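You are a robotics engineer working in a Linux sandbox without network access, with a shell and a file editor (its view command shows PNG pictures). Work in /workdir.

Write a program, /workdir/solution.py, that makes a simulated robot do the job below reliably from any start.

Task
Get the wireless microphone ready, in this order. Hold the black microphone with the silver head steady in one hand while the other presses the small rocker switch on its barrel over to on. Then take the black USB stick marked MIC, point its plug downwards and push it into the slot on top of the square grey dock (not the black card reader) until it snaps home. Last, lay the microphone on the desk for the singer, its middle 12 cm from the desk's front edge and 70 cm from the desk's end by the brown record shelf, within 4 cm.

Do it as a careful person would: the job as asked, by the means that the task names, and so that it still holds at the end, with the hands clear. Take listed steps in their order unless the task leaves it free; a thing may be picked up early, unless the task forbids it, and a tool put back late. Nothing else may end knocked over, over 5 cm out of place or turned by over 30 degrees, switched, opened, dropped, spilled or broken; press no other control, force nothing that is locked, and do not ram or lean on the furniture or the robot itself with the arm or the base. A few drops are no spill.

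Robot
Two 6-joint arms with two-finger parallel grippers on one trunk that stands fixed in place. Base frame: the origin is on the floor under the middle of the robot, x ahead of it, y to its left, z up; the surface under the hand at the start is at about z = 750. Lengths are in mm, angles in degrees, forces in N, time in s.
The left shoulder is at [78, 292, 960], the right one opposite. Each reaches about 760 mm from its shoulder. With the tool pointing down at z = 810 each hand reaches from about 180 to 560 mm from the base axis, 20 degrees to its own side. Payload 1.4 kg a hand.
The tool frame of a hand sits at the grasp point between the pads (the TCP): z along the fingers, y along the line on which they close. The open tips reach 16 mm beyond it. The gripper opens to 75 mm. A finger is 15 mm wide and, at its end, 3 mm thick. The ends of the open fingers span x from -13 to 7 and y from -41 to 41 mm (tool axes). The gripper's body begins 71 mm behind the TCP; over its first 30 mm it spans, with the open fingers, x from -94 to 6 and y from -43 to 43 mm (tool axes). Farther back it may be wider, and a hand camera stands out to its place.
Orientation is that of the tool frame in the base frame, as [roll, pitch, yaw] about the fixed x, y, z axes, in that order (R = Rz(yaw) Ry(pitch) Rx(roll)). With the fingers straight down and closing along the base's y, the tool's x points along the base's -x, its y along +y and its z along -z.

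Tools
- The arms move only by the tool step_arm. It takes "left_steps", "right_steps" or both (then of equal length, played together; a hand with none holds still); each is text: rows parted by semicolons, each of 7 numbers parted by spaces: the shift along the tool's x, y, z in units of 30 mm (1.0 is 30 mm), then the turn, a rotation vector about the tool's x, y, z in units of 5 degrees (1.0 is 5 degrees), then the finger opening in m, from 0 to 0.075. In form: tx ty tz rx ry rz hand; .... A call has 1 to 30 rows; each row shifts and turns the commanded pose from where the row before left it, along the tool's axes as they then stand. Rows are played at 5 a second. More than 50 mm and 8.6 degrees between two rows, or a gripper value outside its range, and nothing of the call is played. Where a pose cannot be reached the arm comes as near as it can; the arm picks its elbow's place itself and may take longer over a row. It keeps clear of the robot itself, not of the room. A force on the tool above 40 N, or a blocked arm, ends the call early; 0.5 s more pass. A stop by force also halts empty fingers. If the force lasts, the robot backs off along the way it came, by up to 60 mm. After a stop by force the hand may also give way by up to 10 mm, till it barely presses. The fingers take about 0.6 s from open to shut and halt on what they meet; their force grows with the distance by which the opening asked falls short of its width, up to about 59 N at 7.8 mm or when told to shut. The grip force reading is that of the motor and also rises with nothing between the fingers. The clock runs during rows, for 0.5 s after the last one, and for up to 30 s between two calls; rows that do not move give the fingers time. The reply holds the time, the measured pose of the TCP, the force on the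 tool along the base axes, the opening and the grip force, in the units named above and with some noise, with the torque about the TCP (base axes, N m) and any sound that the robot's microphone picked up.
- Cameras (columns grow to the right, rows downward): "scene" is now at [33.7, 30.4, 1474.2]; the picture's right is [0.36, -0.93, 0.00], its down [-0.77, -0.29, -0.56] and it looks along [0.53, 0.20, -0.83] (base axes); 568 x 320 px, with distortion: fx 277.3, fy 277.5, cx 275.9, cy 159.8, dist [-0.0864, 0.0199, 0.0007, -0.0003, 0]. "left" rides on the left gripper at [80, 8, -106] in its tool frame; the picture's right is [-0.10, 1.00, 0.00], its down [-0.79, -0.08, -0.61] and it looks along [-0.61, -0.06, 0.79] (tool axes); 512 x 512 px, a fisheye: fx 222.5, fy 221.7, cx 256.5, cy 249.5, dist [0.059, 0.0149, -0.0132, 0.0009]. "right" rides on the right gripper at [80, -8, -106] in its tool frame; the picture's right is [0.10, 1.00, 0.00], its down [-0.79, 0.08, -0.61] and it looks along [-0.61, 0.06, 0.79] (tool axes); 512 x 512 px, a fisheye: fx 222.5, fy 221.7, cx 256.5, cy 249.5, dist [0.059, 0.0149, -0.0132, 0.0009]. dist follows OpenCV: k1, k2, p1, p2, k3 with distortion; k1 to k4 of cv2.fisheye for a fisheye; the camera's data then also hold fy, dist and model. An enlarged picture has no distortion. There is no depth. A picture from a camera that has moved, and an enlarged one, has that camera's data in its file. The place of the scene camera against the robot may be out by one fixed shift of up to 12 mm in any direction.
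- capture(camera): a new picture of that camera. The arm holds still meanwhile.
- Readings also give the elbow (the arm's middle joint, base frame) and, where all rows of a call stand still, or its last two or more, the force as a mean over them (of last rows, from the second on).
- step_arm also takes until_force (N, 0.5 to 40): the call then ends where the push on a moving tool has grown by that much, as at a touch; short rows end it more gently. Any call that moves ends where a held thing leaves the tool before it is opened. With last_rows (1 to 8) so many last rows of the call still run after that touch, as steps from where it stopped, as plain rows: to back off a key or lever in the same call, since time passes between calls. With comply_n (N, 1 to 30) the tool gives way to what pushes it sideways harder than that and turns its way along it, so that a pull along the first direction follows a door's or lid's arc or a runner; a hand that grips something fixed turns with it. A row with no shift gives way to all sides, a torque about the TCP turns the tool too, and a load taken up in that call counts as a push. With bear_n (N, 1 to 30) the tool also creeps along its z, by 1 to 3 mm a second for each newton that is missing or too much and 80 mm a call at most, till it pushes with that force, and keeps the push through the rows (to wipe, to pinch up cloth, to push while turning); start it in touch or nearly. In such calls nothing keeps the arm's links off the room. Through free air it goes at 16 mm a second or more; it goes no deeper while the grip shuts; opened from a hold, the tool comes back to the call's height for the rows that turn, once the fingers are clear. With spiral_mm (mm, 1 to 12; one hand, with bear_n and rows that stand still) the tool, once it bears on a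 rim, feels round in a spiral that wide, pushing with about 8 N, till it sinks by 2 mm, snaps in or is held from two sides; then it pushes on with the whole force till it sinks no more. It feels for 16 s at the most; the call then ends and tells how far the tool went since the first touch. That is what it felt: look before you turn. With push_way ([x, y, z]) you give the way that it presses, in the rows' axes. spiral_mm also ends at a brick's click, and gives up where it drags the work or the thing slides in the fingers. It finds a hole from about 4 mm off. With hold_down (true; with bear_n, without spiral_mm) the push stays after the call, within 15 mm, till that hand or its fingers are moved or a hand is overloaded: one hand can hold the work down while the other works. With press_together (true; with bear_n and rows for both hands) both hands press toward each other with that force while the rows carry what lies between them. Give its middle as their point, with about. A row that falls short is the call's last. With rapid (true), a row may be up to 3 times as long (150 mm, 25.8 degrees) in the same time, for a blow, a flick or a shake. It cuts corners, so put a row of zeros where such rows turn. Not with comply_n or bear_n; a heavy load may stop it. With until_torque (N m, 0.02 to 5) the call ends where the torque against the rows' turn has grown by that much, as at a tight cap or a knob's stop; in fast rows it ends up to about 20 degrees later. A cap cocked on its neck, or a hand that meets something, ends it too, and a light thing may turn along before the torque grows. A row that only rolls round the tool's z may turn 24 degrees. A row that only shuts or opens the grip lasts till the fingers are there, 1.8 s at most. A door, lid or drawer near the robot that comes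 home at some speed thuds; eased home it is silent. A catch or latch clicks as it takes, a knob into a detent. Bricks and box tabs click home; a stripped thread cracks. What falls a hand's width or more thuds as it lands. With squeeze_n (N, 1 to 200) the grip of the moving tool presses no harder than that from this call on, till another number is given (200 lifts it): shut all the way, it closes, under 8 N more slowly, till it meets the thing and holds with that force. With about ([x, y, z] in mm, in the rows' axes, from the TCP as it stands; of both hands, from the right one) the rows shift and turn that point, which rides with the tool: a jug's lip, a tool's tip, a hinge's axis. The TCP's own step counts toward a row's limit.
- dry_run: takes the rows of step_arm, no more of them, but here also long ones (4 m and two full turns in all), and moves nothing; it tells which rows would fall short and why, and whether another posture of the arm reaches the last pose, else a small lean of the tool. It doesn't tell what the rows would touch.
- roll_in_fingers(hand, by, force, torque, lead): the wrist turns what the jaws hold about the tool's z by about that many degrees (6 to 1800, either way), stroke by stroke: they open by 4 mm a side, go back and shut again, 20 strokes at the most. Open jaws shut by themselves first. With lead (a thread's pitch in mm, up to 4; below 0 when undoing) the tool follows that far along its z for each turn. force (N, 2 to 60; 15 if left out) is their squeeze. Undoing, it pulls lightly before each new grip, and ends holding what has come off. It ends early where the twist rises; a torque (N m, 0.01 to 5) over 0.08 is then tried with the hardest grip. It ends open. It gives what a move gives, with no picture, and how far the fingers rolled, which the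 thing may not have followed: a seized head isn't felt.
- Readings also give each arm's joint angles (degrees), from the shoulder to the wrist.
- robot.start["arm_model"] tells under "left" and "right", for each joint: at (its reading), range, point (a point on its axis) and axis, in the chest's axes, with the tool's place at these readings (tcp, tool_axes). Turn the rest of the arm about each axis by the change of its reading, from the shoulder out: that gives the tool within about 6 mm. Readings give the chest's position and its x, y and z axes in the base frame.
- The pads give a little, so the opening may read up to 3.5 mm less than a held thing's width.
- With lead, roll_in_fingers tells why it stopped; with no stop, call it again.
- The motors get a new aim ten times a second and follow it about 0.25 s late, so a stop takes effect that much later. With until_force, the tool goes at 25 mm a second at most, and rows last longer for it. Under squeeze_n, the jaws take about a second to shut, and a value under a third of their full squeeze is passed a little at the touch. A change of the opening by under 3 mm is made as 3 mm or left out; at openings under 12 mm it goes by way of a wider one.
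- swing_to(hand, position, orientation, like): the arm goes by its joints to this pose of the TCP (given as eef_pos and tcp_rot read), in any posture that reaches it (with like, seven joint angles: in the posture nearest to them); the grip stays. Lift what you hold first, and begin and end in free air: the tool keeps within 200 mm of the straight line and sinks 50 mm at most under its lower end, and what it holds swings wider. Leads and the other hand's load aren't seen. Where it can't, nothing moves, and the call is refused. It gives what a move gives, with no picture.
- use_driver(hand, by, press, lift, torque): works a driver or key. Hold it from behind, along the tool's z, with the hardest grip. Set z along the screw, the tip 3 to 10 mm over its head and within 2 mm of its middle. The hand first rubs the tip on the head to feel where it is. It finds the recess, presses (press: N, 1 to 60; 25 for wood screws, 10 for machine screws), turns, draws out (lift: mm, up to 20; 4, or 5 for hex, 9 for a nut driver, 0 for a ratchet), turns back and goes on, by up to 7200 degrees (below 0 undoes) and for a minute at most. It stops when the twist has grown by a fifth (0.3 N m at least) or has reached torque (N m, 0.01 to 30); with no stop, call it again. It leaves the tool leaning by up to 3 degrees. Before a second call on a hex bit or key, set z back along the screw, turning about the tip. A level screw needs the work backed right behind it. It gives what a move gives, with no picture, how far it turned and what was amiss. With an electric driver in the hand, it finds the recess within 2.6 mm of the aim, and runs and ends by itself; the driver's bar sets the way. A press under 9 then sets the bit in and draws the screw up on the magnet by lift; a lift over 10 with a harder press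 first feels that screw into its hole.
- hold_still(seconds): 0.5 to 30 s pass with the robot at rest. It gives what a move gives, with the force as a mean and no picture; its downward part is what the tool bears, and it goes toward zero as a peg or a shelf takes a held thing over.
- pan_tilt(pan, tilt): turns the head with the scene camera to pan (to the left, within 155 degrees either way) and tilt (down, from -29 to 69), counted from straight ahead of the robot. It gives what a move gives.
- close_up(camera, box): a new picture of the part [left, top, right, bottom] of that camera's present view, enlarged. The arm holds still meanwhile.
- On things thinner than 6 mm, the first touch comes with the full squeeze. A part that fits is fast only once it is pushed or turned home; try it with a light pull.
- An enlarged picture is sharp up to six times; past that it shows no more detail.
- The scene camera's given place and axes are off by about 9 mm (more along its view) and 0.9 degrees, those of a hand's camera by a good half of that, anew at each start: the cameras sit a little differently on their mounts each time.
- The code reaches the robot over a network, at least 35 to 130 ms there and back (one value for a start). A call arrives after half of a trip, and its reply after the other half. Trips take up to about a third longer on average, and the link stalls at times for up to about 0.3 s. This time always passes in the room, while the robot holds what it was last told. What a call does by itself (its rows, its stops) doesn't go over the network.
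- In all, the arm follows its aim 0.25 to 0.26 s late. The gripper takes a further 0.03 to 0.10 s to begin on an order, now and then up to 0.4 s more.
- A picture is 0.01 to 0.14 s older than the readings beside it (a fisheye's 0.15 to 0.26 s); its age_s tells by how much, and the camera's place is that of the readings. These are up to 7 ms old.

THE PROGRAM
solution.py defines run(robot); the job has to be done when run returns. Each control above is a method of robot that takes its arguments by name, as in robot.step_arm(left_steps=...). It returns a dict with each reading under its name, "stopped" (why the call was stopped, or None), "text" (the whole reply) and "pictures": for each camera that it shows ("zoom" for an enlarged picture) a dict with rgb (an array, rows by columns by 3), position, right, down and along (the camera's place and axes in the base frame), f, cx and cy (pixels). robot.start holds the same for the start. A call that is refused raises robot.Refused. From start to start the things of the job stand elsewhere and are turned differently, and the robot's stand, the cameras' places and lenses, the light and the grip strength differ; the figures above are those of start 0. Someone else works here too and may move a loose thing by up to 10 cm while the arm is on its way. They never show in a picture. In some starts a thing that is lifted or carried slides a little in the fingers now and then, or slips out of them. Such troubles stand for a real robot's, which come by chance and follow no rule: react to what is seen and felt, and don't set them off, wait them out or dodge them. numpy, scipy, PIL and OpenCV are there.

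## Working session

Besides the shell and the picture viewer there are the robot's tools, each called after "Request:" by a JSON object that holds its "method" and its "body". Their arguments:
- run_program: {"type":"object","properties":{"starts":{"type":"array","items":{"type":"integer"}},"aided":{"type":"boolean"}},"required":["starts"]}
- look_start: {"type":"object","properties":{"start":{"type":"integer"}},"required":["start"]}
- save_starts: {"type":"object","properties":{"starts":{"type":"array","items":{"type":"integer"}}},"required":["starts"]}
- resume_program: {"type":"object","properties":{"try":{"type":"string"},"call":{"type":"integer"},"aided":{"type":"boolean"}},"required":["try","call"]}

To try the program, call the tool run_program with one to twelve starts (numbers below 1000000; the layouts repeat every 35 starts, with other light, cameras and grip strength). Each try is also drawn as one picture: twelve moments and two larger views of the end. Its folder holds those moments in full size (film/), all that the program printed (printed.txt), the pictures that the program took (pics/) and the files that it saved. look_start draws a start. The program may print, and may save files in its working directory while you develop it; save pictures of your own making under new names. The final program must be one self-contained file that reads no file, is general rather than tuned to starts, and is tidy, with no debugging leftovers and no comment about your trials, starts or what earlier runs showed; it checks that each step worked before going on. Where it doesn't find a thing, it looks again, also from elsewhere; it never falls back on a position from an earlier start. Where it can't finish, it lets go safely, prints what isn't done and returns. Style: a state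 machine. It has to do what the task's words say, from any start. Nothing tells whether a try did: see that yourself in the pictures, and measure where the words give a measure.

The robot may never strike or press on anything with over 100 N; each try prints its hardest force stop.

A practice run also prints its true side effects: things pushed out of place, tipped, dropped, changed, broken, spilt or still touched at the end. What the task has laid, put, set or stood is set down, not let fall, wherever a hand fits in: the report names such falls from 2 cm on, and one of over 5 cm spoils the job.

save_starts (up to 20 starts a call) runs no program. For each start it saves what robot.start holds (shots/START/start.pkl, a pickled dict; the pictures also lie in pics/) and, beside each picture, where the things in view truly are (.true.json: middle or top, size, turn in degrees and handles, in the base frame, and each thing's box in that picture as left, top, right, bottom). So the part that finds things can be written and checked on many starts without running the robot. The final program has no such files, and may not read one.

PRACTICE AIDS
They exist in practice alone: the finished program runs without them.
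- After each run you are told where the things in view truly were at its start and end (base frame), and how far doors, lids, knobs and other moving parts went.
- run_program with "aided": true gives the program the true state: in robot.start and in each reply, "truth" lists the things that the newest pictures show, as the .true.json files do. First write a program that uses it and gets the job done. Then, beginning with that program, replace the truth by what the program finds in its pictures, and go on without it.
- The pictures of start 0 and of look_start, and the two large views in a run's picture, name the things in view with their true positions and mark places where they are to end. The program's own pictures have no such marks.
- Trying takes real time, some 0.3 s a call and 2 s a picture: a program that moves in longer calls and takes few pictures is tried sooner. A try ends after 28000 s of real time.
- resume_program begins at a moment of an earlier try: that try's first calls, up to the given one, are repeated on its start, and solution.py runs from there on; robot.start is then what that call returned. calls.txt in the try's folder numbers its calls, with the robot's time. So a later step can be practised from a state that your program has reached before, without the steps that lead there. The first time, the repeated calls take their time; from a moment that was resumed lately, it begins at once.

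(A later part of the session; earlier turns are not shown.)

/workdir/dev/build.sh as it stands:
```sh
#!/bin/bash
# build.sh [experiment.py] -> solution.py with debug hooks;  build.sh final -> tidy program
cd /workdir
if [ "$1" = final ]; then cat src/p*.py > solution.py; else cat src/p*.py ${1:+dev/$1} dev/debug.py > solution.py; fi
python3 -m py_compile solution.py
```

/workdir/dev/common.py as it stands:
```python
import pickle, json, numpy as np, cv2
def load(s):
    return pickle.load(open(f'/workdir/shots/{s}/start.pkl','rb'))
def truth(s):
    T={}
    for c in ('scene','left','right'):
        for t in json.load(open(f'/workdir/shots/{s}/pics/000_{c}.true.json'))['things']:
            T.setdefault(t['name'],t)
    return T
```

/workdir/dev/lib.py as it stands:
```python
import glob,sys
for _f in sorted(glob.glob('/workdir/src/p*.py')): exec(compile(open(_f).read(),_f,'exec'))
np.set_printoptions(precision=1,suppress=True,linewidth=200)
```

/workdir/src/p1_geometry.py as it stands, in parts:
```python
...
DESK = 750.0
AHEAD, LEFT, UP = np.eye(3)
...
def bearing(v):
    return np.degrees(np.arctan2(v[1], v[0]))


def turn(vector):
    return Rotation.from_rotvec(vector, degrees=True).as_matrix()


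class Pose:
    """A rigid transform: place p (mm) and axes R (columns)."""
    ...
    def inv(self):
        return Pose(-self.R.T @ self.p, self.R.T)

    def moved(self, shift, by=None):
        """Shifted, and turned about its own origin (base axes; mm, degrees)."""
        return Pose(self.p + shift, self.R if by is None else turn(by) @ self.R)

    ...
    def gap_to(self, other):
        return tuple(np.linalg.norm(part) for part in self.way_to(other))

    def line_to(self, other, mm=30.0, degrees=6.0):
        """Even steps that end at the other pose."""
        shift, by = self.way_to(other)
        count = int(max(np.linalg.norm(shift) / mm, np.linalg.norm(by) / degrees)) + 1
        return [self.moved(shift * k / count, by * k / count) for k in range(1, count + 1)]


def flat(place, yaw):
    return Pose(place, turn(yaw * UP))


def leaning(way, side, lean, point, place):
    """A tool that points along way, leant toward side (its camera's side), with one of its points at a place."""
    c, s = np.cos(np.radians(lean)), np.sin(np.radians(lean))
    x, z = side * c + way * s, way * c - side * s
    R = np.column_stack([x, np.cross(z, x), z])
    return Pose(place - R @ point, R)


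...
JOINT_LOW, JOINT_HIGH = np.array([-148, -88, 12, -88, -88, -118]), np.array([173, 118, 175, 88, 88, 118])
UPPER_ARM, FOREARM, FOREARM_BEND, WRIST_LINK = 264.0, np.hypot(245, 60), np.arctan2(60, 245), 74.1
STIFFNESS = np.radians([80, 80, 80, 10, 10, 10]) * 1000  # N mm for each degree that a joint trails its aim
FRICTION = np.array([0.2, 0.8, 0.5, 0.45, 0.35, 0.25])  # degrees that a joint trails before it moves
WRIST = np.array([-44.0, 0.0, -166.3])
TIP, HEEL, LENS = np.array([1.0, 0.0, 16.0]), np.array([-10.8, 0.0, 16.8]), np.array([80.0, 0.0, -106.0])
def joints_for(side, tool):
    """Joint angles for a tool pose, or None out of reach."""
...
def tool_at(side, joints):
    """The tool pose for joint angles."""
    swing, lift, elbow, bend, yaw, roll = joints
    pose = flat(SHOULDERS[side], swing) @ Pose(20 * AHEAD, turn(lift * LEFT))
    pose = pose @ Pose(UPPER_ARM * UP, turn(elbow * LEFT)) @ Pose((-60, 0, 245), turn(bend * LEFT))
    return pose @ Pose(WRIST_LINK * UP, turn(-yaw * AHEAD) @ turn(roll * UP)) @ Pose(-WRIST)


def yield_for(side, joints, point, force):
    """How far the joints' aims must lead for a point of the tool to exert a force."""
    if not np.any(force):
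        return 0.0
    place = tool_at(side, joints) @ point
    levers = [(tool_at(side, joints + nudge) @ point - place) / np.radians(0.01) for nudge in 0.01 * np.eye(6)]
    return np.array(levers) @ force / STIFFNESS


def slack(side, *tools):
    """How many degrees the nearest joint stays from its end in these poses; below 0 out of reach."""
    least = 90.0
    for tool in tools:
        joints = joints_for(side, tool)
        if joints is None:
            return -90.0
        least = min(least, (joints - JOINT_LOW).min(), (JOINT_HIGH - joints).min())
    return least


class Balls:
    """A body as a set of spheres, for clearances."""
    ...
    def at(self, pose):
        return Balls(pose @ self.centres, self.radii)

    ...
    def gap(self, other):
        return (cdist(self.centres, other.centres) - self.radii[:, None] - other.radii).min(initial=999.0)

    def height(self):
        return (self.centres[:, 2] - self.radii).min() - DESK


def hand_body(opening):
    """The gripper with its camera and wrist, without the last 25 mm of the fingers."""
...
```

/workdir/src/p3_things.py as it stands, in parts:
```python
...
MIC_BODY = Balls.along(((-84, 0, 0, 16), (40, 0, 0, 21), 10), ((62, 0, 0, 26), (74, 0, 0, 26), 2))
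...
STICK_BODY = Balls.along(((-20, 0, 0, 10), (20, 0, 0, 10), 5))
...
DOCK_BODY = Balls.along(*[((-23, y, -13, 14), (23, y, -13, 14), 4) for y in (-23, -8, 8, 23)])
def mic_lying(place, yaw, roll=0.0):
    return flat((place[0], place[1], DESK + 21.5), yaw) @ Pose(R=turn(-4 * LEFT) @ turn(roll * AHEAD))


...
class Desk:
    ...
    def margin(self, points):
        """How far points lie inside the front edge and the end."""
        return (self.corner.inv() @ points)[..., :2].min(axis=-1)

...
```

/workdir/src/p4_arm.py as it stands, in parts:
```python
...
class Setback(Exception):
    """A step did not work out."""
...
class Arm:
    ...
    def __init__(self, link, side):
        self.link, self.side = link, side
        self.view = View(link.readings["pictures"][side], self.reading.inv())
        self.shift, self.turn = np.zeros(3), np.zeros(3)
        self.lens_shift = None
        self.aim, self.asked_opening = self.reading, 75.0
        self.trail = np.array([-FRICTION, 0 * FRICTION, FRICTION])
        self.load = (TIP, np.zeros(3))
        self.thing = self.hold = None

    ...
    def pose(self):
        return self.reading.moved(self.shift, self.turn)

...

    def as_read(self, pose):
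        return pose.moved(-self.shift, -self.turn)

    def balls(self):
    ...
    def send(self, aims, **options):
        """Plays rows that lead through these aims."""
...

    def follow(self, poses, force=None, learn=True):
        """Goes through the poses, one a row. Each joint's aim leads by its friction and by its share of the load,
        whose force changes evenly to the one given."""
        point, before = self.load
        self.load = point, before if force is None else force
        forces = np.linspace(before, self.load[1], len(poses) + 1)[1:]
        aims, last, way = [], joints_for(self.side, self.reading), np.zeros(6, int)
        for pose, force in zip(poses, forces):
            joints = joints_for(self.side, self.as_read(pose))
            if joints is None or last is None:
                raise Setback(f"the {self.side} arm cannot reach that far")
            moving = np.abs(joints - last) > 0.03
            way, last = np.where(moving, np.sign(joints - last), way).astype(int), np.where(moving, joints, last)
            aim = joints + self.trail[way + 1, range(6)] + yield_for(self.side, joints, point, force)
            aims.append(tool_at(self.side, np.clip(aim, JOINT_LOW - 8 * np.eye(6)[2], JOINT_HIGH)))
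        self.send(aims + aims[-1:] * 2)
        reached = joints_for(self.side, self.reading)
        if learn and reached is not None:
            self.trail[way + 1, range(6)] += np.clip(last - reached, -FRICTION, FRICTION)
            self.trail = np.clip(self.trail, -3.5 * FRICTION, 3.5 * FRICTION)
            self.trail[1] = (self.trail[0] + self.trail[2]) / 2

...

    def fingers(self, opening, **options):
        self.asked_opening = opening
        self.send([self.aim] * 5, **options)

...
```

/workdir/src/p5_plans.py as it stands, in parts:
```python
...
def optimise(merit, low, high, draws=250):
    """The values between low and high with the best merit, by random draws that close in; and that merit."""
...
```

```bash
cd /workdir; cat > dev/t5.py <<'E'
import pickle,numpy as np,cv2
o=pickle.load(open('/workdir/runs/015_start0/id.pkl','rb'))
np.set_printoptions(precision=2,suppress=True,linewidth=200)
q0=o[0][2]; print(q0)
im=np.full((660,1320,3),255,np.uint8); cols=[(0,0,255),(0,160,0),(255,0,0),(0,160,220),(200,0,200),(0,0,0)]
for j in range(6):
    rows=[r for r in o if r[0]==j]; ox,oy=(j%3)*440+220,(j//3)*330+165
    cv2.line(im,(ox-160,oy+160),(ox+160,oy-160),(200,200,200)); cv2.line(im,(ox-200,oy),(ox+200,oy),(200,200,200))
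    for k in range(6):
        pts=np.array([(ox+80*(r[2][j]-q0[j]),oy-80*(r[3][k]-q0[k])) for r in rows]).astype(np.int32)
        cv2.polylines(im,[pts],False,cols[k],2 if k==j else 1,cv2.LINE_AA)
    print(j,[np.round(r[3][j]-q0[j],2).item() for r in rows])
cv2.imwrite('/workdir/dev/v.png',im)
E
python3 dev/t5.py
```

```text
[22.88 46.53 58.55 39.96 -1.65  2.36]
0 [0.02, 0.08, 0.36, 0.6, 0.73, 1.0, 1.4, 1.73, 1.89, 1.82, 1.68, 1.59, 1.42, 1.16, 0.87, 0.51, 0.29, 0.07, -0.21, -0.53, -0.66, -0.96, -1.18, -1.44, -1.62, -1.55, -1.41, -1.35, -1.17, -0.87, -0.66, -0.33, -0.14, 0.2, 0.46, 0.66, 0.94, 1.2, 1.41, 1.66, 1.91, 1.92, 1.93, 1.98]
1 [-0.07, -0.04, -0.01, 0.17, 0.41, 0.66, 0.61, 1.18, 1.07, 1.19, 1.39, 1.2, 1.33, 1.23, 1.15, 1.15, 1.15, 0.56, 0.6, -0.05, -0.05, -0.4, -0.45, -1.07, -1.02, -1.07, -1.02, -1.02, -0.94, -0.95, -0.96, -0.96, -0.45, -0.49, 0.01, 0.03, 0.52, 0.56, 0.85, 0.85, 1.78, 1.69, 1.72, 1.79]
2 [-0.64, -0.75, 0.12, 0.51, 0.88, 1.32, 1.35, 1.41, 1.71, 1.7, 0.99, 1.05, 1.04, 0.86, 0.46, 0.37, 0.15, -0.19, -0.38, -1.44, -1.42, -1.5, -2.06, -1.9, -1.99, -1.84, -1.73, -1.65, -1.26, -1.24, -0.29, -0.81, -0.38, -0.28, 0.46, 0.53, 0.56, 0.58, 1.46, 1.24, 1.86, 2.08, 2.08, 2.2]
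3 [0.48, 0.39, 0.46, 0.57, 0.55, 1.57, 1.58, 1.56, 2.23, 2.03, 2.0, 2.06, 1.31, 1.31, 1.33, 0.56, 0.45, 0.65, -0.42, -0.43, -0.93, -0.86, -1.2, -1.49, -1.55, -1.76, -1.56, -0.9, -1.15, -0.98, 0.03, -0.18, -0.19, 0.16, 0.56, 0.65, 0.87, 0.86, 1.62, 1.51, 2.63, 2.42, 2.49, 2.55]
4 [-0.01, 0.02, 0.22, 0.54, 0.54, 1.13, 1.44, 1.41, 1.62, 1.64, 1.52, 1.53, 1.28, 0.76, 0.76, 0.79, 0.37, -0.13, -0.1, -0.61, -0.64, -1.16, -1.16, -1.51, -1.51, -1.51, -1.53, -1.13, -1.19, -0.86, -0.86, -0.69, -0.46, 0.03, 0.17, 0.4, 0.59, 0.74, 1.19, 1.66, 1.7, 1.7, 1.7, 1.71]
5 [-0.21, -0.19, -0.13, -0.04, 0.47, 0.76, 0.82, 1.61, 1.61, 1.61, 1.57, 1.57, 1.23, 0.86, 0.85, 0.46, 0.46, 0.03, -0.37, -0.37, -0.67, -1.1, -1.1, -1.53, -1.53, -1.53, -1.53, -1.59, -1.29, -1.25, -0.88, -0.89, -0.59, -0.28, 0.01, 0.14, 0.34, 0.65, 1.06, 1.09, 1.39, 1.39, 1.39, 1.4]
```

View /workdir/dev/v.png

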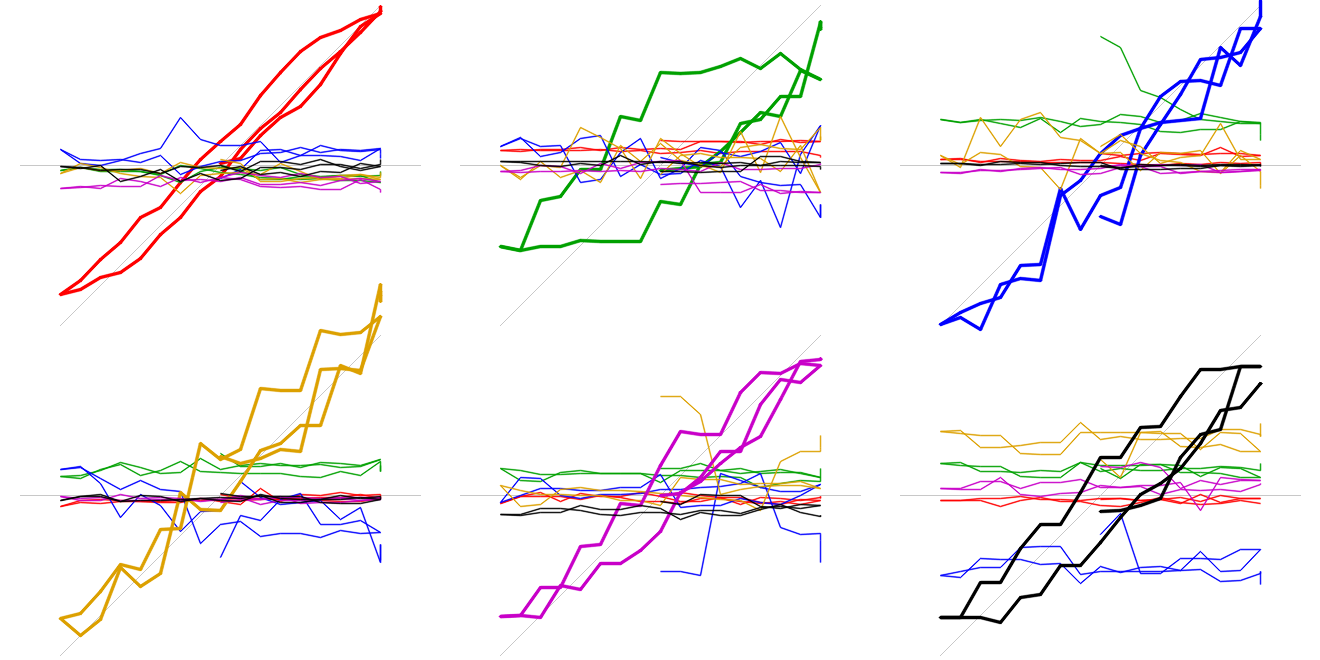

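```bash
cd /workdir; cat > dev/t5.py <<'E'
from lib import *
import pickle
o=pickle.load(open('/workdir/runs/015_start0/id.pkl','rb'))
np.set_printoptions(precision=2,suppress=True,linewidth=200)
q0=o[0][2]
for j in (1,3):
    rows=[r for r in o if r[0]==j]
    for r in rows[:26]:
        a=np.array(r[4])[[0,1,3,4,5,6]]; a[4]=90-a[4]
        print(j,f'{r[2][j]-q0[j]:5.2f}',(r[3]-q0)[1:4],(a-q0)[1:4],np.array(r[5])[[2]],r[6]-tool_at('right',r[2]).p,r[7])
E
cd dev; python3 t5.py
```

```text
1  0.00 [-0.07  0.1  -0.11] [-0.03  0.05 -0.06] [1142.] [-0.75  2.06  0.32] [0.4, 0.8, -0.2]
1  0.25 [-0.04  0.03  0.12] [-0.03 -0.05  0.14] [1142.] [-1.15  1.84  2.4 ] [-5.6, -1.3, -1.7]
1  0.50 [-0.01 -0.02  0.14] [-0.03 -0.05  0.14] [1142.] [-0.85  1.92  4.78] [-3.1, -0.6, -0.7]
1  0.75 [0.17 0.15 0.09] [0.17 0.15 0.04] [1140.9] [-1.24  1.81  4.46] [-6.0, -1.5, -0.4]
1  1.00 [0.41 0.1  0.1 ] [0.37 0.15 0.04] [1140.2] [-1.02  1.81  4.83] [-5.3, -1.4, -0.4]
1  1.25 [0.66 0.17 0.08] [0.67 0.15 0.14] [1138.9] [-1.2   1.7   4.41] [-7.8, -4.3, -1.1]
1  1.50 [ 0.61  0.28 -0.08] [ 0.67  0.15 -0.06] [1140.] [-0.76  1.9   6.88] [-2.6, -1.1, -0.4]
1  1.75 [ 1.18 -0.1   0.24] [ 1.17 -0.05  0.14] [1138.] [-0.71  1.91  5.66] [-4.2, -1.8, 0.0]
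1  2.00 [ 1.07  0.49 -0.35] [ 1.17  0.25 -0.16] [1138.] [-0.45  1.92  6.43] [-4.3, -1.5, 0.4]
1  1.75 [1.19 0.13 0.09] [1.27 0.05 0.04] [1136.9] [-1.01  1.61  4.36] [-6.8, -2.0, -0.6]
1  1.50 [ 1.39 -0.78  0.61] [ 1.37 -0.75  0.54] [1136.9] [0.04 2.3  4.78] [-5.9, -2.0, -1.3]
1  1.25 [ 1.2  -0.19 -0.1 ] [ 1.27 -0.35 -0.06] [1136.9] [0.4  2.2  1.81] [3.8, 1.2, 1.3]
1  1.00 [ 1.33 -0.54  0.42] [ 1.27 -0.45  0.34] [1136.9] [-0.52  1.81 -0.57] [-2.9, -1.6, -1.3]
1  0.75 [ 1.23 -0.02 -0.09] [ 1.27 -0.05 -0.06] [1136.9] [-0.74  1.71 -4.24] [2.1, 0.8, 0.2]
1  0.50 [1.15 0.05 0.01] [ 1.27 -0.15  0.14] [1136.9] [-1.55  1.42 -6.52] [0.4, 0.5, -1.3]
1  0.25 [ 1.15 -0.1   0.06] [ 1.17 -0.05  0.04] [1138.1] [-1.35  1.64 -8.  ] [3.8, 2.9, 0.1]
1  0.00 [ 1.15 -0.12  0.27] [ 1.17 -0.15  0.34] [1138.1] [ -2.35   1.46 -10.68] [-0.3, 0.7, -1.9]
1 -0.25 [0.56 0.   0.04] [ 0.67 -0.05  0.14] [1139.9] [-1.53  1.48 -7.76] [2.4, 2.5, -0.9]
1 -0.50 [ 0.6  -0.14  0.24] [ 0.57 -0.15  0.14] [1139.9] [ -2.     1.51 -10.04] [0.9, 1.3, -2.0]
1 -0.75 [-0.05  0.37 -0.21] [-0.03  0.35 -0.26] [1142.1] [-1.76  1.24 -8.52] [5.0, 2.7, 0.5]
1 -1.00 [-0.05  0.33 -0.07] [-0.03  0.35 -0.06] [1142.1] [ -2.31   1.08 -10.91] [-0.6, -0.1, -1.0]
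1 -1.25 [-0.4   0.15 -0.15] [-0.33 -0.05  0.04] [1142.9] [-1.26  1.52 -8.79] [5.3, 2.2, 0.3]
1 -1.50 [-0.45  0.11  0.04] [-0.33 -0.15  0.24] [1142.9] [ -1.89   1.26 -10.78] [-0.3, 0.2, -1.8]
1 -1.75 [-1.07  0.35 -0.18] [-1.03  0.25 -0.16] [1145.] [-1.51  0.91 -8.36] [4.3, 2.3, 0.4]
1 -2.00 [-1.02  0.23 -0.  ] [-0.93  0.15 -0.06] [1145.] [ -1.93   0.96 -10.75] [0.3, -0.8, -1.7]
1 -1.75 [-1.07  0.33 -0.16] [-1.03  0.25 -0.06] [1145.] [-1.61  1.11 -8.26] [4.3, 1.6, -0.6]
3  0.00 [ 0.51 -0.79  0.48] [ 0.47 -0.65  0.34] [1140.2] [ 0.85  0.16 -0.88] [0.5, 0.6, -0.4]
3  0.25 [ 0.36 -0.25  0.39] [ 0.47 -0.45  0.44] [1140.2] [ 0.35 -0.46 -2.14] [-5.6, -2.5, -3.2]
3  0.50 [ 0.36 -0.31  0.46] [ 0.37 -0.35  0.44] [1140.2] [ 1.24 -0.09 -1.4 ] [1.9, 1.4, 0.7]
3  0.75 [ 0.4  -0.06  0.57] [ 0.37 -0.15  0.54] [1140.2] [ 0.84 -0.41 -3.07] [-1.8, -0.3, -1.7]
3  1.00 [0.34 0.02 0.55] [ 0.37 -0.15  0.64] [1140.2] [ 1.54 -0.03 -2.54] [1.0, 0.6, -0.3]
3  1.25 [ 0.41 -0.37  1.57] [ 0.47 -0.45  1.64] [1140.2] [ 0.24 -0.85 -2.11] [-3.5, -1.0, -1.5]
3  1.50 [ 0.4  -0.37  1.58] [ 0.37 -0.35  1.54] [1140.2] [ 1.14 -0.57 -1.59] [0.9, 1.0, -0.6]
3  1.75 [ 0.37 -0.32  1.56] [ 0.37 -0.35  1.54] [1140.2] [ 1.95 -0.18 -1.18] [1.2, 1.5, 0.2]
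3  2.00 [ 0.44 -0.47  2.23] [ 0.37 -0.45  2.14] [1140.2] [ 0.76 -0.3  -1.66] [-1.7, -0.4, -0.8]
3  1.75 [ 0.35 -0.48  2.03] [ 0.37 -0.55  2.04] [1140.2] [ 0.55  0.02 -0.88] [2.3, 1.4, 1.3]
3  1.50 [ 0.34 -0.44  2.  ] [ 0.37 -0.55  2.04] [1140.2] [-0.26 -0.67 -1.39] [-0.5, 0.5, 0.0]
3  1.25 [ 0.38 -0.54  2.06] [ 0.37 -0.55  2.04] [1140.2] [-1.06 -0.95 -1.71] [-2.4, -0.7, -0.8]
3  1.00 [ 0.37 -0.48  1.31] [ 0.37 -0.45  1.34] [1140.2] [ 0.64 -0.53 -1.14] [3.4, 2.0, 0.5]
3  0.75 [ 0.37 -0.48  1.31] [ 0.37 -0.55  1.34] [1140.2] [-0.26 -0.91 -1.57] [-0.8, 0.3, 0.2]
3  0.50 [ 0.39 -0.51  1.33] [ 0.37 -0.55  1.34] [1140.2] [-1.06 -1.39 -2.  ] [-1.0, 0.1, 0.2]
3  0.25 [ 0.37 -0.34  0.56] [ 0.37 -0.25  0.44] [1140.2] [ 0.15 -0.86 -2.04] [3.3, 1.5, 1.4]
3  0.00 [ 0.32 -0.37  0.45] [ 0.37 -0.45  0.54] [1140.] [-0.25 -0.84 -1.58] [6.7, 2.9, 0.3]
3 -0.25 [ 0.46 -0.6   0.65] [ 0.37 -0.45  0.54] [1139.9] [-1.04 -1.32 -2.23] [-4.2, -1.3, -1.1]
3 -0.50 [ 0.28  0.05 -0.42] [ 0.37 -0.15 -0.36] [1140.] [-0.33 -1.09 -3.08] [1.2, 0.8, -0.1]
3 -0.75 [ 0.26  0.07 -0.43] [ 0.37 -0.15 -0.36] [1140.] [-1.22 -1.57 -3.53] [0.4, 1.0, 0.1]
3 -1.00 [ 0.35  0.18 -0.93] [ 0.37  0.25 -1.06] [1140.] [-0.8  -1.44 -4.59] [2.2, 1.2, -0.6]
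3 -1.25 [ 0.4   0.06 -0.86] [ 0.37  0.15 -0.96] [1140.] [-1.49 -1.82 -4.95] [-1.6, -0.4, -1.1]
3 -1.50 [ 0.3  0.2 -1.2] [ 0.27  0.25 -1.26] [1141.1] [-1.57 -1.89 -4.72] [3.6, 0.9, -0.2]
3 -1.75 [ 0.25  0.34 -1.49] [ 0.37  0.25 -1.36] [1141.1] [-1.95 -1.96 -4.99] [0.1, 0.9, 0.1]
3 -2.00 [ 0.23  0.32 -1.55] [ 0.37  0.15 -1.46] [1141.1] [-2.33 -2.63 -5.07] [2.3, 1.2, 0.3]
3 -1.75 [ 0.2   0.36 -1.76] [ 0.27  0.15 -1.66] [1141.1] [-1.05 -1.46 -4.19] [3.1, 1.8, -0.1]
```

```bash
cd /workdir
python3 - <<'E'
import re
p='/workdir/src/p1_geometry.py'; s=open(p).read()
s=s.replace("FRICTION = np.array([0.2, 0.8, 0.5, 0.45, 0.35, 0.25])","FRICTION = np.array([0.12, 0.75, 0.25, 0.2, 0.2, 0.3])")
a=s.index("def yield_for"); b=s.index("def slack")
s=s[:a]+'''def levers(side, joints, point):
    """How far a point of the tool goes for a degree of each joint."""
    place = tool_at(side, joints) @ point
    return np.array([(tool_at(side, joints + nudge) @ point - place) / 0.01 for nudge in 0.01 * np.eye(6)])


'''+s[b:]
s=s.replace("STIFFNESS = np.radians([80, 80, 80, 10, 10, 10]) * 1000  # N mm for each degree that a joint trails its aim","STIFFNESS = np.array([80, 80, 80, 10, 10, 10]) * 1000 * np.radians(1) ** 2  # N mm for each square degree")
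open(p,'w').write(s)

p='/workdir/src/p4_arm.py'; s=open(p).read()
s=s.replace('''        self.trail = np.array([-FRICTION, 0 * FRICTION, FRICTION])
        self.load = (TIP, np.zeros(3))
''','''        self.way, self.lead = np.zeros(6), np.zeros(6)
''')
s=s.replace('''    def as_read(self, pose):
        return pose.moved(-self.shift, -self.turn)
''','''    def joints(self, pose=None):
        """The joint angles as they read now, or as they will read in a pose."""
        joints = joints_for(self.side, self.reading if pose is None else pose.moved(-self.shift, -self.turn))
        if joints is None:
            raise Setback(f"the {self.side} arm cannot reach that far")
        return joints

    def pose_at(self, joints):
        return tool_at(self.side, joints).moved(self.shift, self.turn)
''')
a=s.index("    def follow("); b=s.index("    def fingers(")
s=s[:a]+'''    def follow(self, route):
        """Goes through joint angles, one set a row. Each joint's aim leads by its friction and by what it lacked."""
        aims, last = [], self.joints()
        for joints in route:
            moving = np.abs(joints - last) > FRICTION / 4
            self.way, last = np.where(moving, np.sign(joints - last), self.way), np.where(moving, joints, last)
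            aim = joints + FRICTION * self.way + self.lead
            aims.append(tool_at(self.side, np.clip(aim, JOINT_LOW - 8 * np.eye(6)[2], JOINT_HIGH)))
        self.send(aims + aims[-1:] * 2)

    def learn(self, joints):
        """Adds to the lead of the joints that have stopped short of these angles."""
        miss = joints - self.joints()
        self.lead += 0.7 * np.clip(miss, -2, 2) * (miss * self.way > 0)

    def move(self, goal, step=15.0, within=4.0, tries=5):
        """In a straight line, with corrections till the fingertips are that near their place."""
        for attempt in range(tries):
            if attempt:
                self.learn(self.joints(goal))
            self.follow([self.joints(pose) for pose in self.pose.line_to(goal, step)])
            if np.linalg.norm(self.pose @ TIP - goal @ TIP) < within:
                break

    def trim(self, point, place, within, tries=8):
        """Brings a point of the tool the last millimetres to its place, without the sticky shoulder."""
        light = [0, 2, 3]
        for _ in range(tries):
            miss, joints = place - self.pose @ point, self.joints()
            if np.linalg.norm(miss * [1, 1, 0.4]) < within:
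                break
            joints[light] += np.linalg.solve(levers(self.side, joints, point)[light].T, miss)
            self.way[[1, 4, 5]] = 0
            self.follow([joints])
            self.lead[light] += 0.4 * (joints - self.joints())[light]

    def travel(self, goal, obstacles):
        """By the joints, in an arch as high as the obstacles ask."""
        first, last = self.joints(), self.joints(goal)
        body = hand_body(self.opening) + Balls(TIP[None], np.array([8.0]))
        if self.thing:
            body += self.thing.body.at(self.hold)

        def room(pose):
            return min(body.at(pose).gap(obstacles), body.at(pose).height())

        routes, wanted = [], min(40, room(self.pose) - 3, room(goal) - 3)
        count = 4 + int(max(np.abs(last - first).max() / 6, self.pose.gap_to(goal)[0] / 30))
        for arch in (0, 3, 6, 10, 15, 22):
            route = [first + (last - first) * s - np.eye(6)[1] * arch * min(1, 4 * s, 4 - 4 * s)
                     for s in np.linspace(0, 1, count + 1)[1:]]
            routes.append((min(room(self.pose_at(joints)) for joints in route), -arch, route))
            if routes[-1][0] >= wanted:
                break
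        self.follow(max(routes)[2])
        if self.pose.gap_to(goal)[0] > 6:
            self.move(goal)

'''+s[b:]
open(p,'w').write(s)

p='/workdir/src/p5_plans.py'; s=open(p).read()
s+='''

SEATED = Pose(15 * UP, np.column_stack([-UP, -AHEAD, LEFT]))  # the stick in the dock
PLUG = 27 * AHEAD
PAD = np.array([-8.0, 0.0, 12.0])
STEEP = 55  # the least lean at which a hand that points along the stick can take it off the desk


def tail_grip(side, lean):
    """The tool on the stick's tail, pointing to the plug and leant toward the side that a roll would turn up."""
    return Pose(R=turn(-side * AHEAD)) @ leaning(AHEAD, UP, lean, PAD, np.array([-13.0, 0, 0]))


def desk_grip(roll, camera, lean, along):
    """The tool across the stick as it lies, with its camera toward the plug (+1) or the tail (-1)."""
    low = 9.5 if roll % 180 else 4.5
    grip = leaning(-UP, camera * AHEAD, lean, TIP, np.array([along, 0, -low]))
    return Pose(R=turn(-roll * AHEAD)) @ grip.moved(max(0.0, -low - (grip @ HEEL)[2]) * UP)


def room_for(side, opening, obstacles, tool, lift=70):
    """The least of the joints' slack and the hand's clearances, at a pose and above it."""
    reach = slack(side, tool, tool.moved(lift * UP))
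    if reach < 0:
        return reach - 100
    hand = hand_body(opening).at(tool)
    return min(reach, hand.gap(obstacles), Balls(hand.centres, hand.radii).height() + 12)


def plan_insertion(dock, obstacles, up):
    """For each side of the stick, the right hand's best lean toward it, best first. The side that is up is taken
    straight off the desk."""
    plans = []
    for side in (0, 90, 180, -90):
        for lean in (STEEP,) if side == up else range(20, 56, 5):
            room = room_for("right", 20, obstacles, dock @ SEATED @ tail_grip(side, lean), 60)
            plans.append((min(room, 20) - abs(lean - 30) / 4, side, lean))
    return sorted(plans, reverse=True)


def plan_handover(left_grip, right_grip, desk, obstacles):
    """Where the left hand offers the stick to the right one."""
    left, right = hand_body(20).at(left_grip), hand_body(40).at(right_grip)
    hands = left + right + right.at(Pose(-45 * right_grip.R[:, 2])) + STICK_BODY
    level = left_grip.R[:, 1] if abs(left_grip.R[1, 1]) > 0.5 else None

    def offered(x, y, height, yaw, pitch, roll):
        return flat((x, y, DESK + height), yaw) @ Pose(R=turn(pitch * LEFT) @ turn(roll * AHEAD))

    def merit(*values):
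        stick = offered(*values)
        tool = stick @ right_grip
        reach = min(slack("left", stick @ left_grip), slack("right", tool, tool.moved(-45 * tool.R[:, 2])))
        if reach < 0:
            return reach - 100
        body = hands.at(stick)
        return min(reach, body.gap(obstacles) - 10, body.height() - 5, desk.margin(stick.p) / 3, 20) - values[2] / 20

    values, top = optimise(merit, (300, -150, 25, -30, 0, -60), (500, 100, 110, 130, 75, 60), 1500)
    return offered(*values), top, values
'''
open(p,'w').write(s)
E
cat > dev/t6.py <<'E'
from lib import *
from common import *
import time
for s in range(35):
    T=truth(s)
    if 'usb dock' not in T: print(s,'no dock'); continue
    d=T['usb dock']; m=T.get('wireless microphone')
    if s==0: print(d)
    dock=flat((*d['middle'][:2],778),d.get('turn',d.get('turned',0)))
    ob=MIC_BODY.at(mic_lying(m['middle'],-69)) if m else Balls(np.zeros((0,3)),np.zeros(0))
    pl=plan_insertion(dock.inv().inv(),ob+DOCK_BODY.at(dock),0); seen=set(); out=[]
    for v,side,lean in pl:
        if side not in seen and v>-20: seen.add(side); out.append((round(float(v)),side,lean))
    print(s,d['middle'][:2],round(bearing(dock.R[:,0])),out)
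E
cd dev; python3 t6.py
```

```text
{'name': 'usb dock', 'centre': [638.0, -63.0, 766.0], 'size': [70.0, 70.0, 28.0], 'yaw': 92.0, 'tilt': 4, 'foot_top_z': [750.0, 783.0], 'box': [365, 135, 391, 160]}Traceback (most recent call last):
  File "/workdir/dev/t6.py", line 9, in <module>
    dock=flat((*d['middle'][:2],778),d.get('turn',d.get('turned',0)))
                ~^^^^^^^^^^
KeyError: 'middle'
```

```bash
cd /workdir/dev; sed -i "s/'middle'/'centre'/g; s/d.get('turn',d.get('turned',0))/d['yaw']/; /if s==0/d" t6.py; python3 t6.py
```

```text
0 [638.0, -63.0] 92 [(14, 0, 55)]
1 [623.0, -89.0] 133 [(14, 0, 55)]
2 [673.0, -338.0] 60 [(14, 0, 55)]
3 [522.0, -137.0] -49 [(20, 180, 30), (20, 90, 30)]
4 [635.0, -47.0] 106 [(14, 0, 55)]
5 [586.0, -74.0] 178 [(20, -90, 30), (14, 0, 55)]
6 [523.0, -62.0] -132 [(20, -90, 30), (19, 180, 35)]
7 [545.0, -115.0] -157 [(20, -90, 30)]
8 [612.0, -121.0] 176 [(20, -90, 30)]
9 [551.0, -107.0] 165 [(20, -90, 30), (14, 0, 55)]
10 [549.0, -119.0] -49 [(20, 180, 30), (19, 90, 35)]
11 [522.0, -14.0] -130 [(20, -90, 30), (14, 180, 55)]
12 [545.0, -43.0] -39 [(20, 180, 30), (17, 90, 40)]
13 [593.0, -174.0] 63 [(20, 90, 30), (14, 0, 55)]
14 [554.0, -121.0] -4 [(20, 180, 30), (20, 90, 30)]
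15 [604.0, -103.0] 90 [(14, 0, 55)]
16 [620.0, -54.0] -90 [(19, 180, 35)]
17 [599.0, -108.0] 18 [(20, 90, 30)]
18 [605.0, -49.0] -61 [(20, 180, 30)]
19 [574.0, -12.0] 177 [(19, -90, 35), (14, 0, 55)]
20 [570.0, -195.0] 29 [(20, 90, 30), (6, 0, 55)]
21 [531.0, -66.0] -152 [(20, -90, 30)]
22 [530.0, -35.0] 159 [(20, -90, 30), (14, 0, 55)]
23 [609.0, -98.0] 170 [(20, -90, 30), (14, 0, 55)]
24 [578.0, -81.0] -47 [(20, 180, 30), (11, 90, 55)]
25 [559.0, -120.0] -33 [(20, 180, 30), (20, 90, 30)]
26 [545.0, -50.0] -102 [(20, 180, 30), (20, -90, 30)]
27 [523.0, -71.0] -141 [(20, -90, 30), (10, 180, 35)]
28 [598.0, -44.0] -52 [(20, 180, 30)]
29 [608.0, -56.0] -43 [(19, 180, 35)]
30 [574.0, -134.0] -52 [(20, 180, 30), (16, 90, 45)]
31 [519.0, -89.0] -46 [(20, 180, 30), (20, 90, 30)]
32 [598.0, -115.0] 15 [(20, 90, 30)]
33 [612.0, -122.0] 14 [(20, 90, 30)]
34 [587.0, -83.0] 74 [(19, 90, 35), (14, 0, 55)]
```

```bash
cd /workdir/dev; cat > t7.py <<'E'
from lib import *
import time
class D:
    corner=flat((400,-46,750),-135)@Pose((-700,-120,0))
    def margin(self,p): return (self.corner.inv()@p)[...,:2].min(axis=-1)
ob=MIC_BODY.at(mic_lying((557,137),-69))+DOCK_BODY.at(flat((560,-90,778),0))
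for side in (180,90,-90):
  for lean in (30,45):
    for ll in (0,15):
        lg=desk_grip(0,-1,ll,4); rg=tail_grip(side,lean); t=time.time()
        st,top,v=plan_handover(lg,rg,D(),ob)
        print(side,lean,ll,'gap',round(min(hand_body(19).at(lg).gap(hand_body(o).at(rg)) for o in (9,19,34)),1),round(top,1),v,joints_for('left',st@lg),joints_for('right',st@rg),round(time.time()-t,1))
E
python3 t7.py
```

```text
180 30 0 gap 43.1 16.5 [400.6 -77.   69.7  56.4  55.9  -9.6] [-27.7  59.3  79.3  33.  -56.  -93.7] [ 19.1  19.4 148.2 -43.9  37.4 -28.1] 0.6
180 30 15 gap 36.5 17.0 [454.5  79.4  59.2  35.8  43.4 -54.5] [ -8.8  40.9 120.3 -16.3 -44.3 -88.3] [ 40.2  40.5 123.3 -49.7  19.9 -48.5] 0.5
180 45 0 gap 43.5 15.7 [408.8 -59.7  85.4  53.2  62.8 -14.3] [-24.6  59.7  80.3  32.5 -63.5 -91.2] [ 19.4  23.5 148.  -56.5  41.5 -24. ] 0.4
180 45 15 gap 39.0 16.5 [ 460.4 -109.6   69.8   27.8   62.9  -39.3] [-28.4  68.4  59.5  32.3 -52.7 -93.8] [ 12.4  26.6 141.9 -48.6  40.3 -38.6] 0.5
90 30 0 gap 29.1 17.6 [431.2  17.2  48.5  68.   40.1 -12.5] [-18.3  46.  100.4  20.4 -39.9 -95.7] [ 37.2  34.6 137.1 -53.3  -2.5  59.5] 0.5
90 30 15 gap 20.3 17.4 [394.  -65.6  51.3  38.8  53.6 -10.3] [-30.3  66.3  56.9  61.  -39.2 -73.7] [ 44.8  18.2 141.7 -19.4 -33.4  83.5] 0.7
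90 45 0 gap 25.1 17.6 [426.3  22.   45.4  58.4  31.8  -2.8] [-20.2  55.6  75.   53.2 -31.7 -78.3] [ 50.9  42.4 137.2 -63.6 -38.2  81.4] 0.7
90 45 15 gap 16.5 17.4 [369.7 -32.7  51.8  56.5  54.5  -1.4] [-27.9  53.1  83.4  46.4 -39.4 -84.2] [ 54.5  21.3 140.3 -20.  -43.8  85.9] 0.6
-90 30 0 gap 29.1 17.9 [330.7 -47.7  42.9 -14.4  20.4 -51.5] [-31.   58.1  80.9  39.4 -54.3 -27.4] [ 67.   27.1 143.3 -21.8 -38.4 -82.8] 0.6
-90 30 15 gap 20.3 17.8 [423.7  53.5  43.8 -15.8  25.  -37.2] [-19.1  60.4  64.4  59.2 -36.1 -15.2] [ 59.8  42.3 112.2 -15.1 -32.5 -78. ] 0.7
-90 45 0 gap 25.1 17.9 [419.4  29.1  41.4  -9.6  11.9 -31. ] [-23.1  63.3  57.4  62.7 -32.8 -15.9] [ 53.8  42.  134.8 -55.3 -16.2 -94.4] 0.5
-90 45 15 gap 16.5 18.0 [415.6  44.3  39.6 -30.   11.9 -47.9] [-18.7  59.2  70.7  52.  -46.6   0.3] [ 61.4  44.  109.5  -8.4 -36.5 -78.8] 0.6
```

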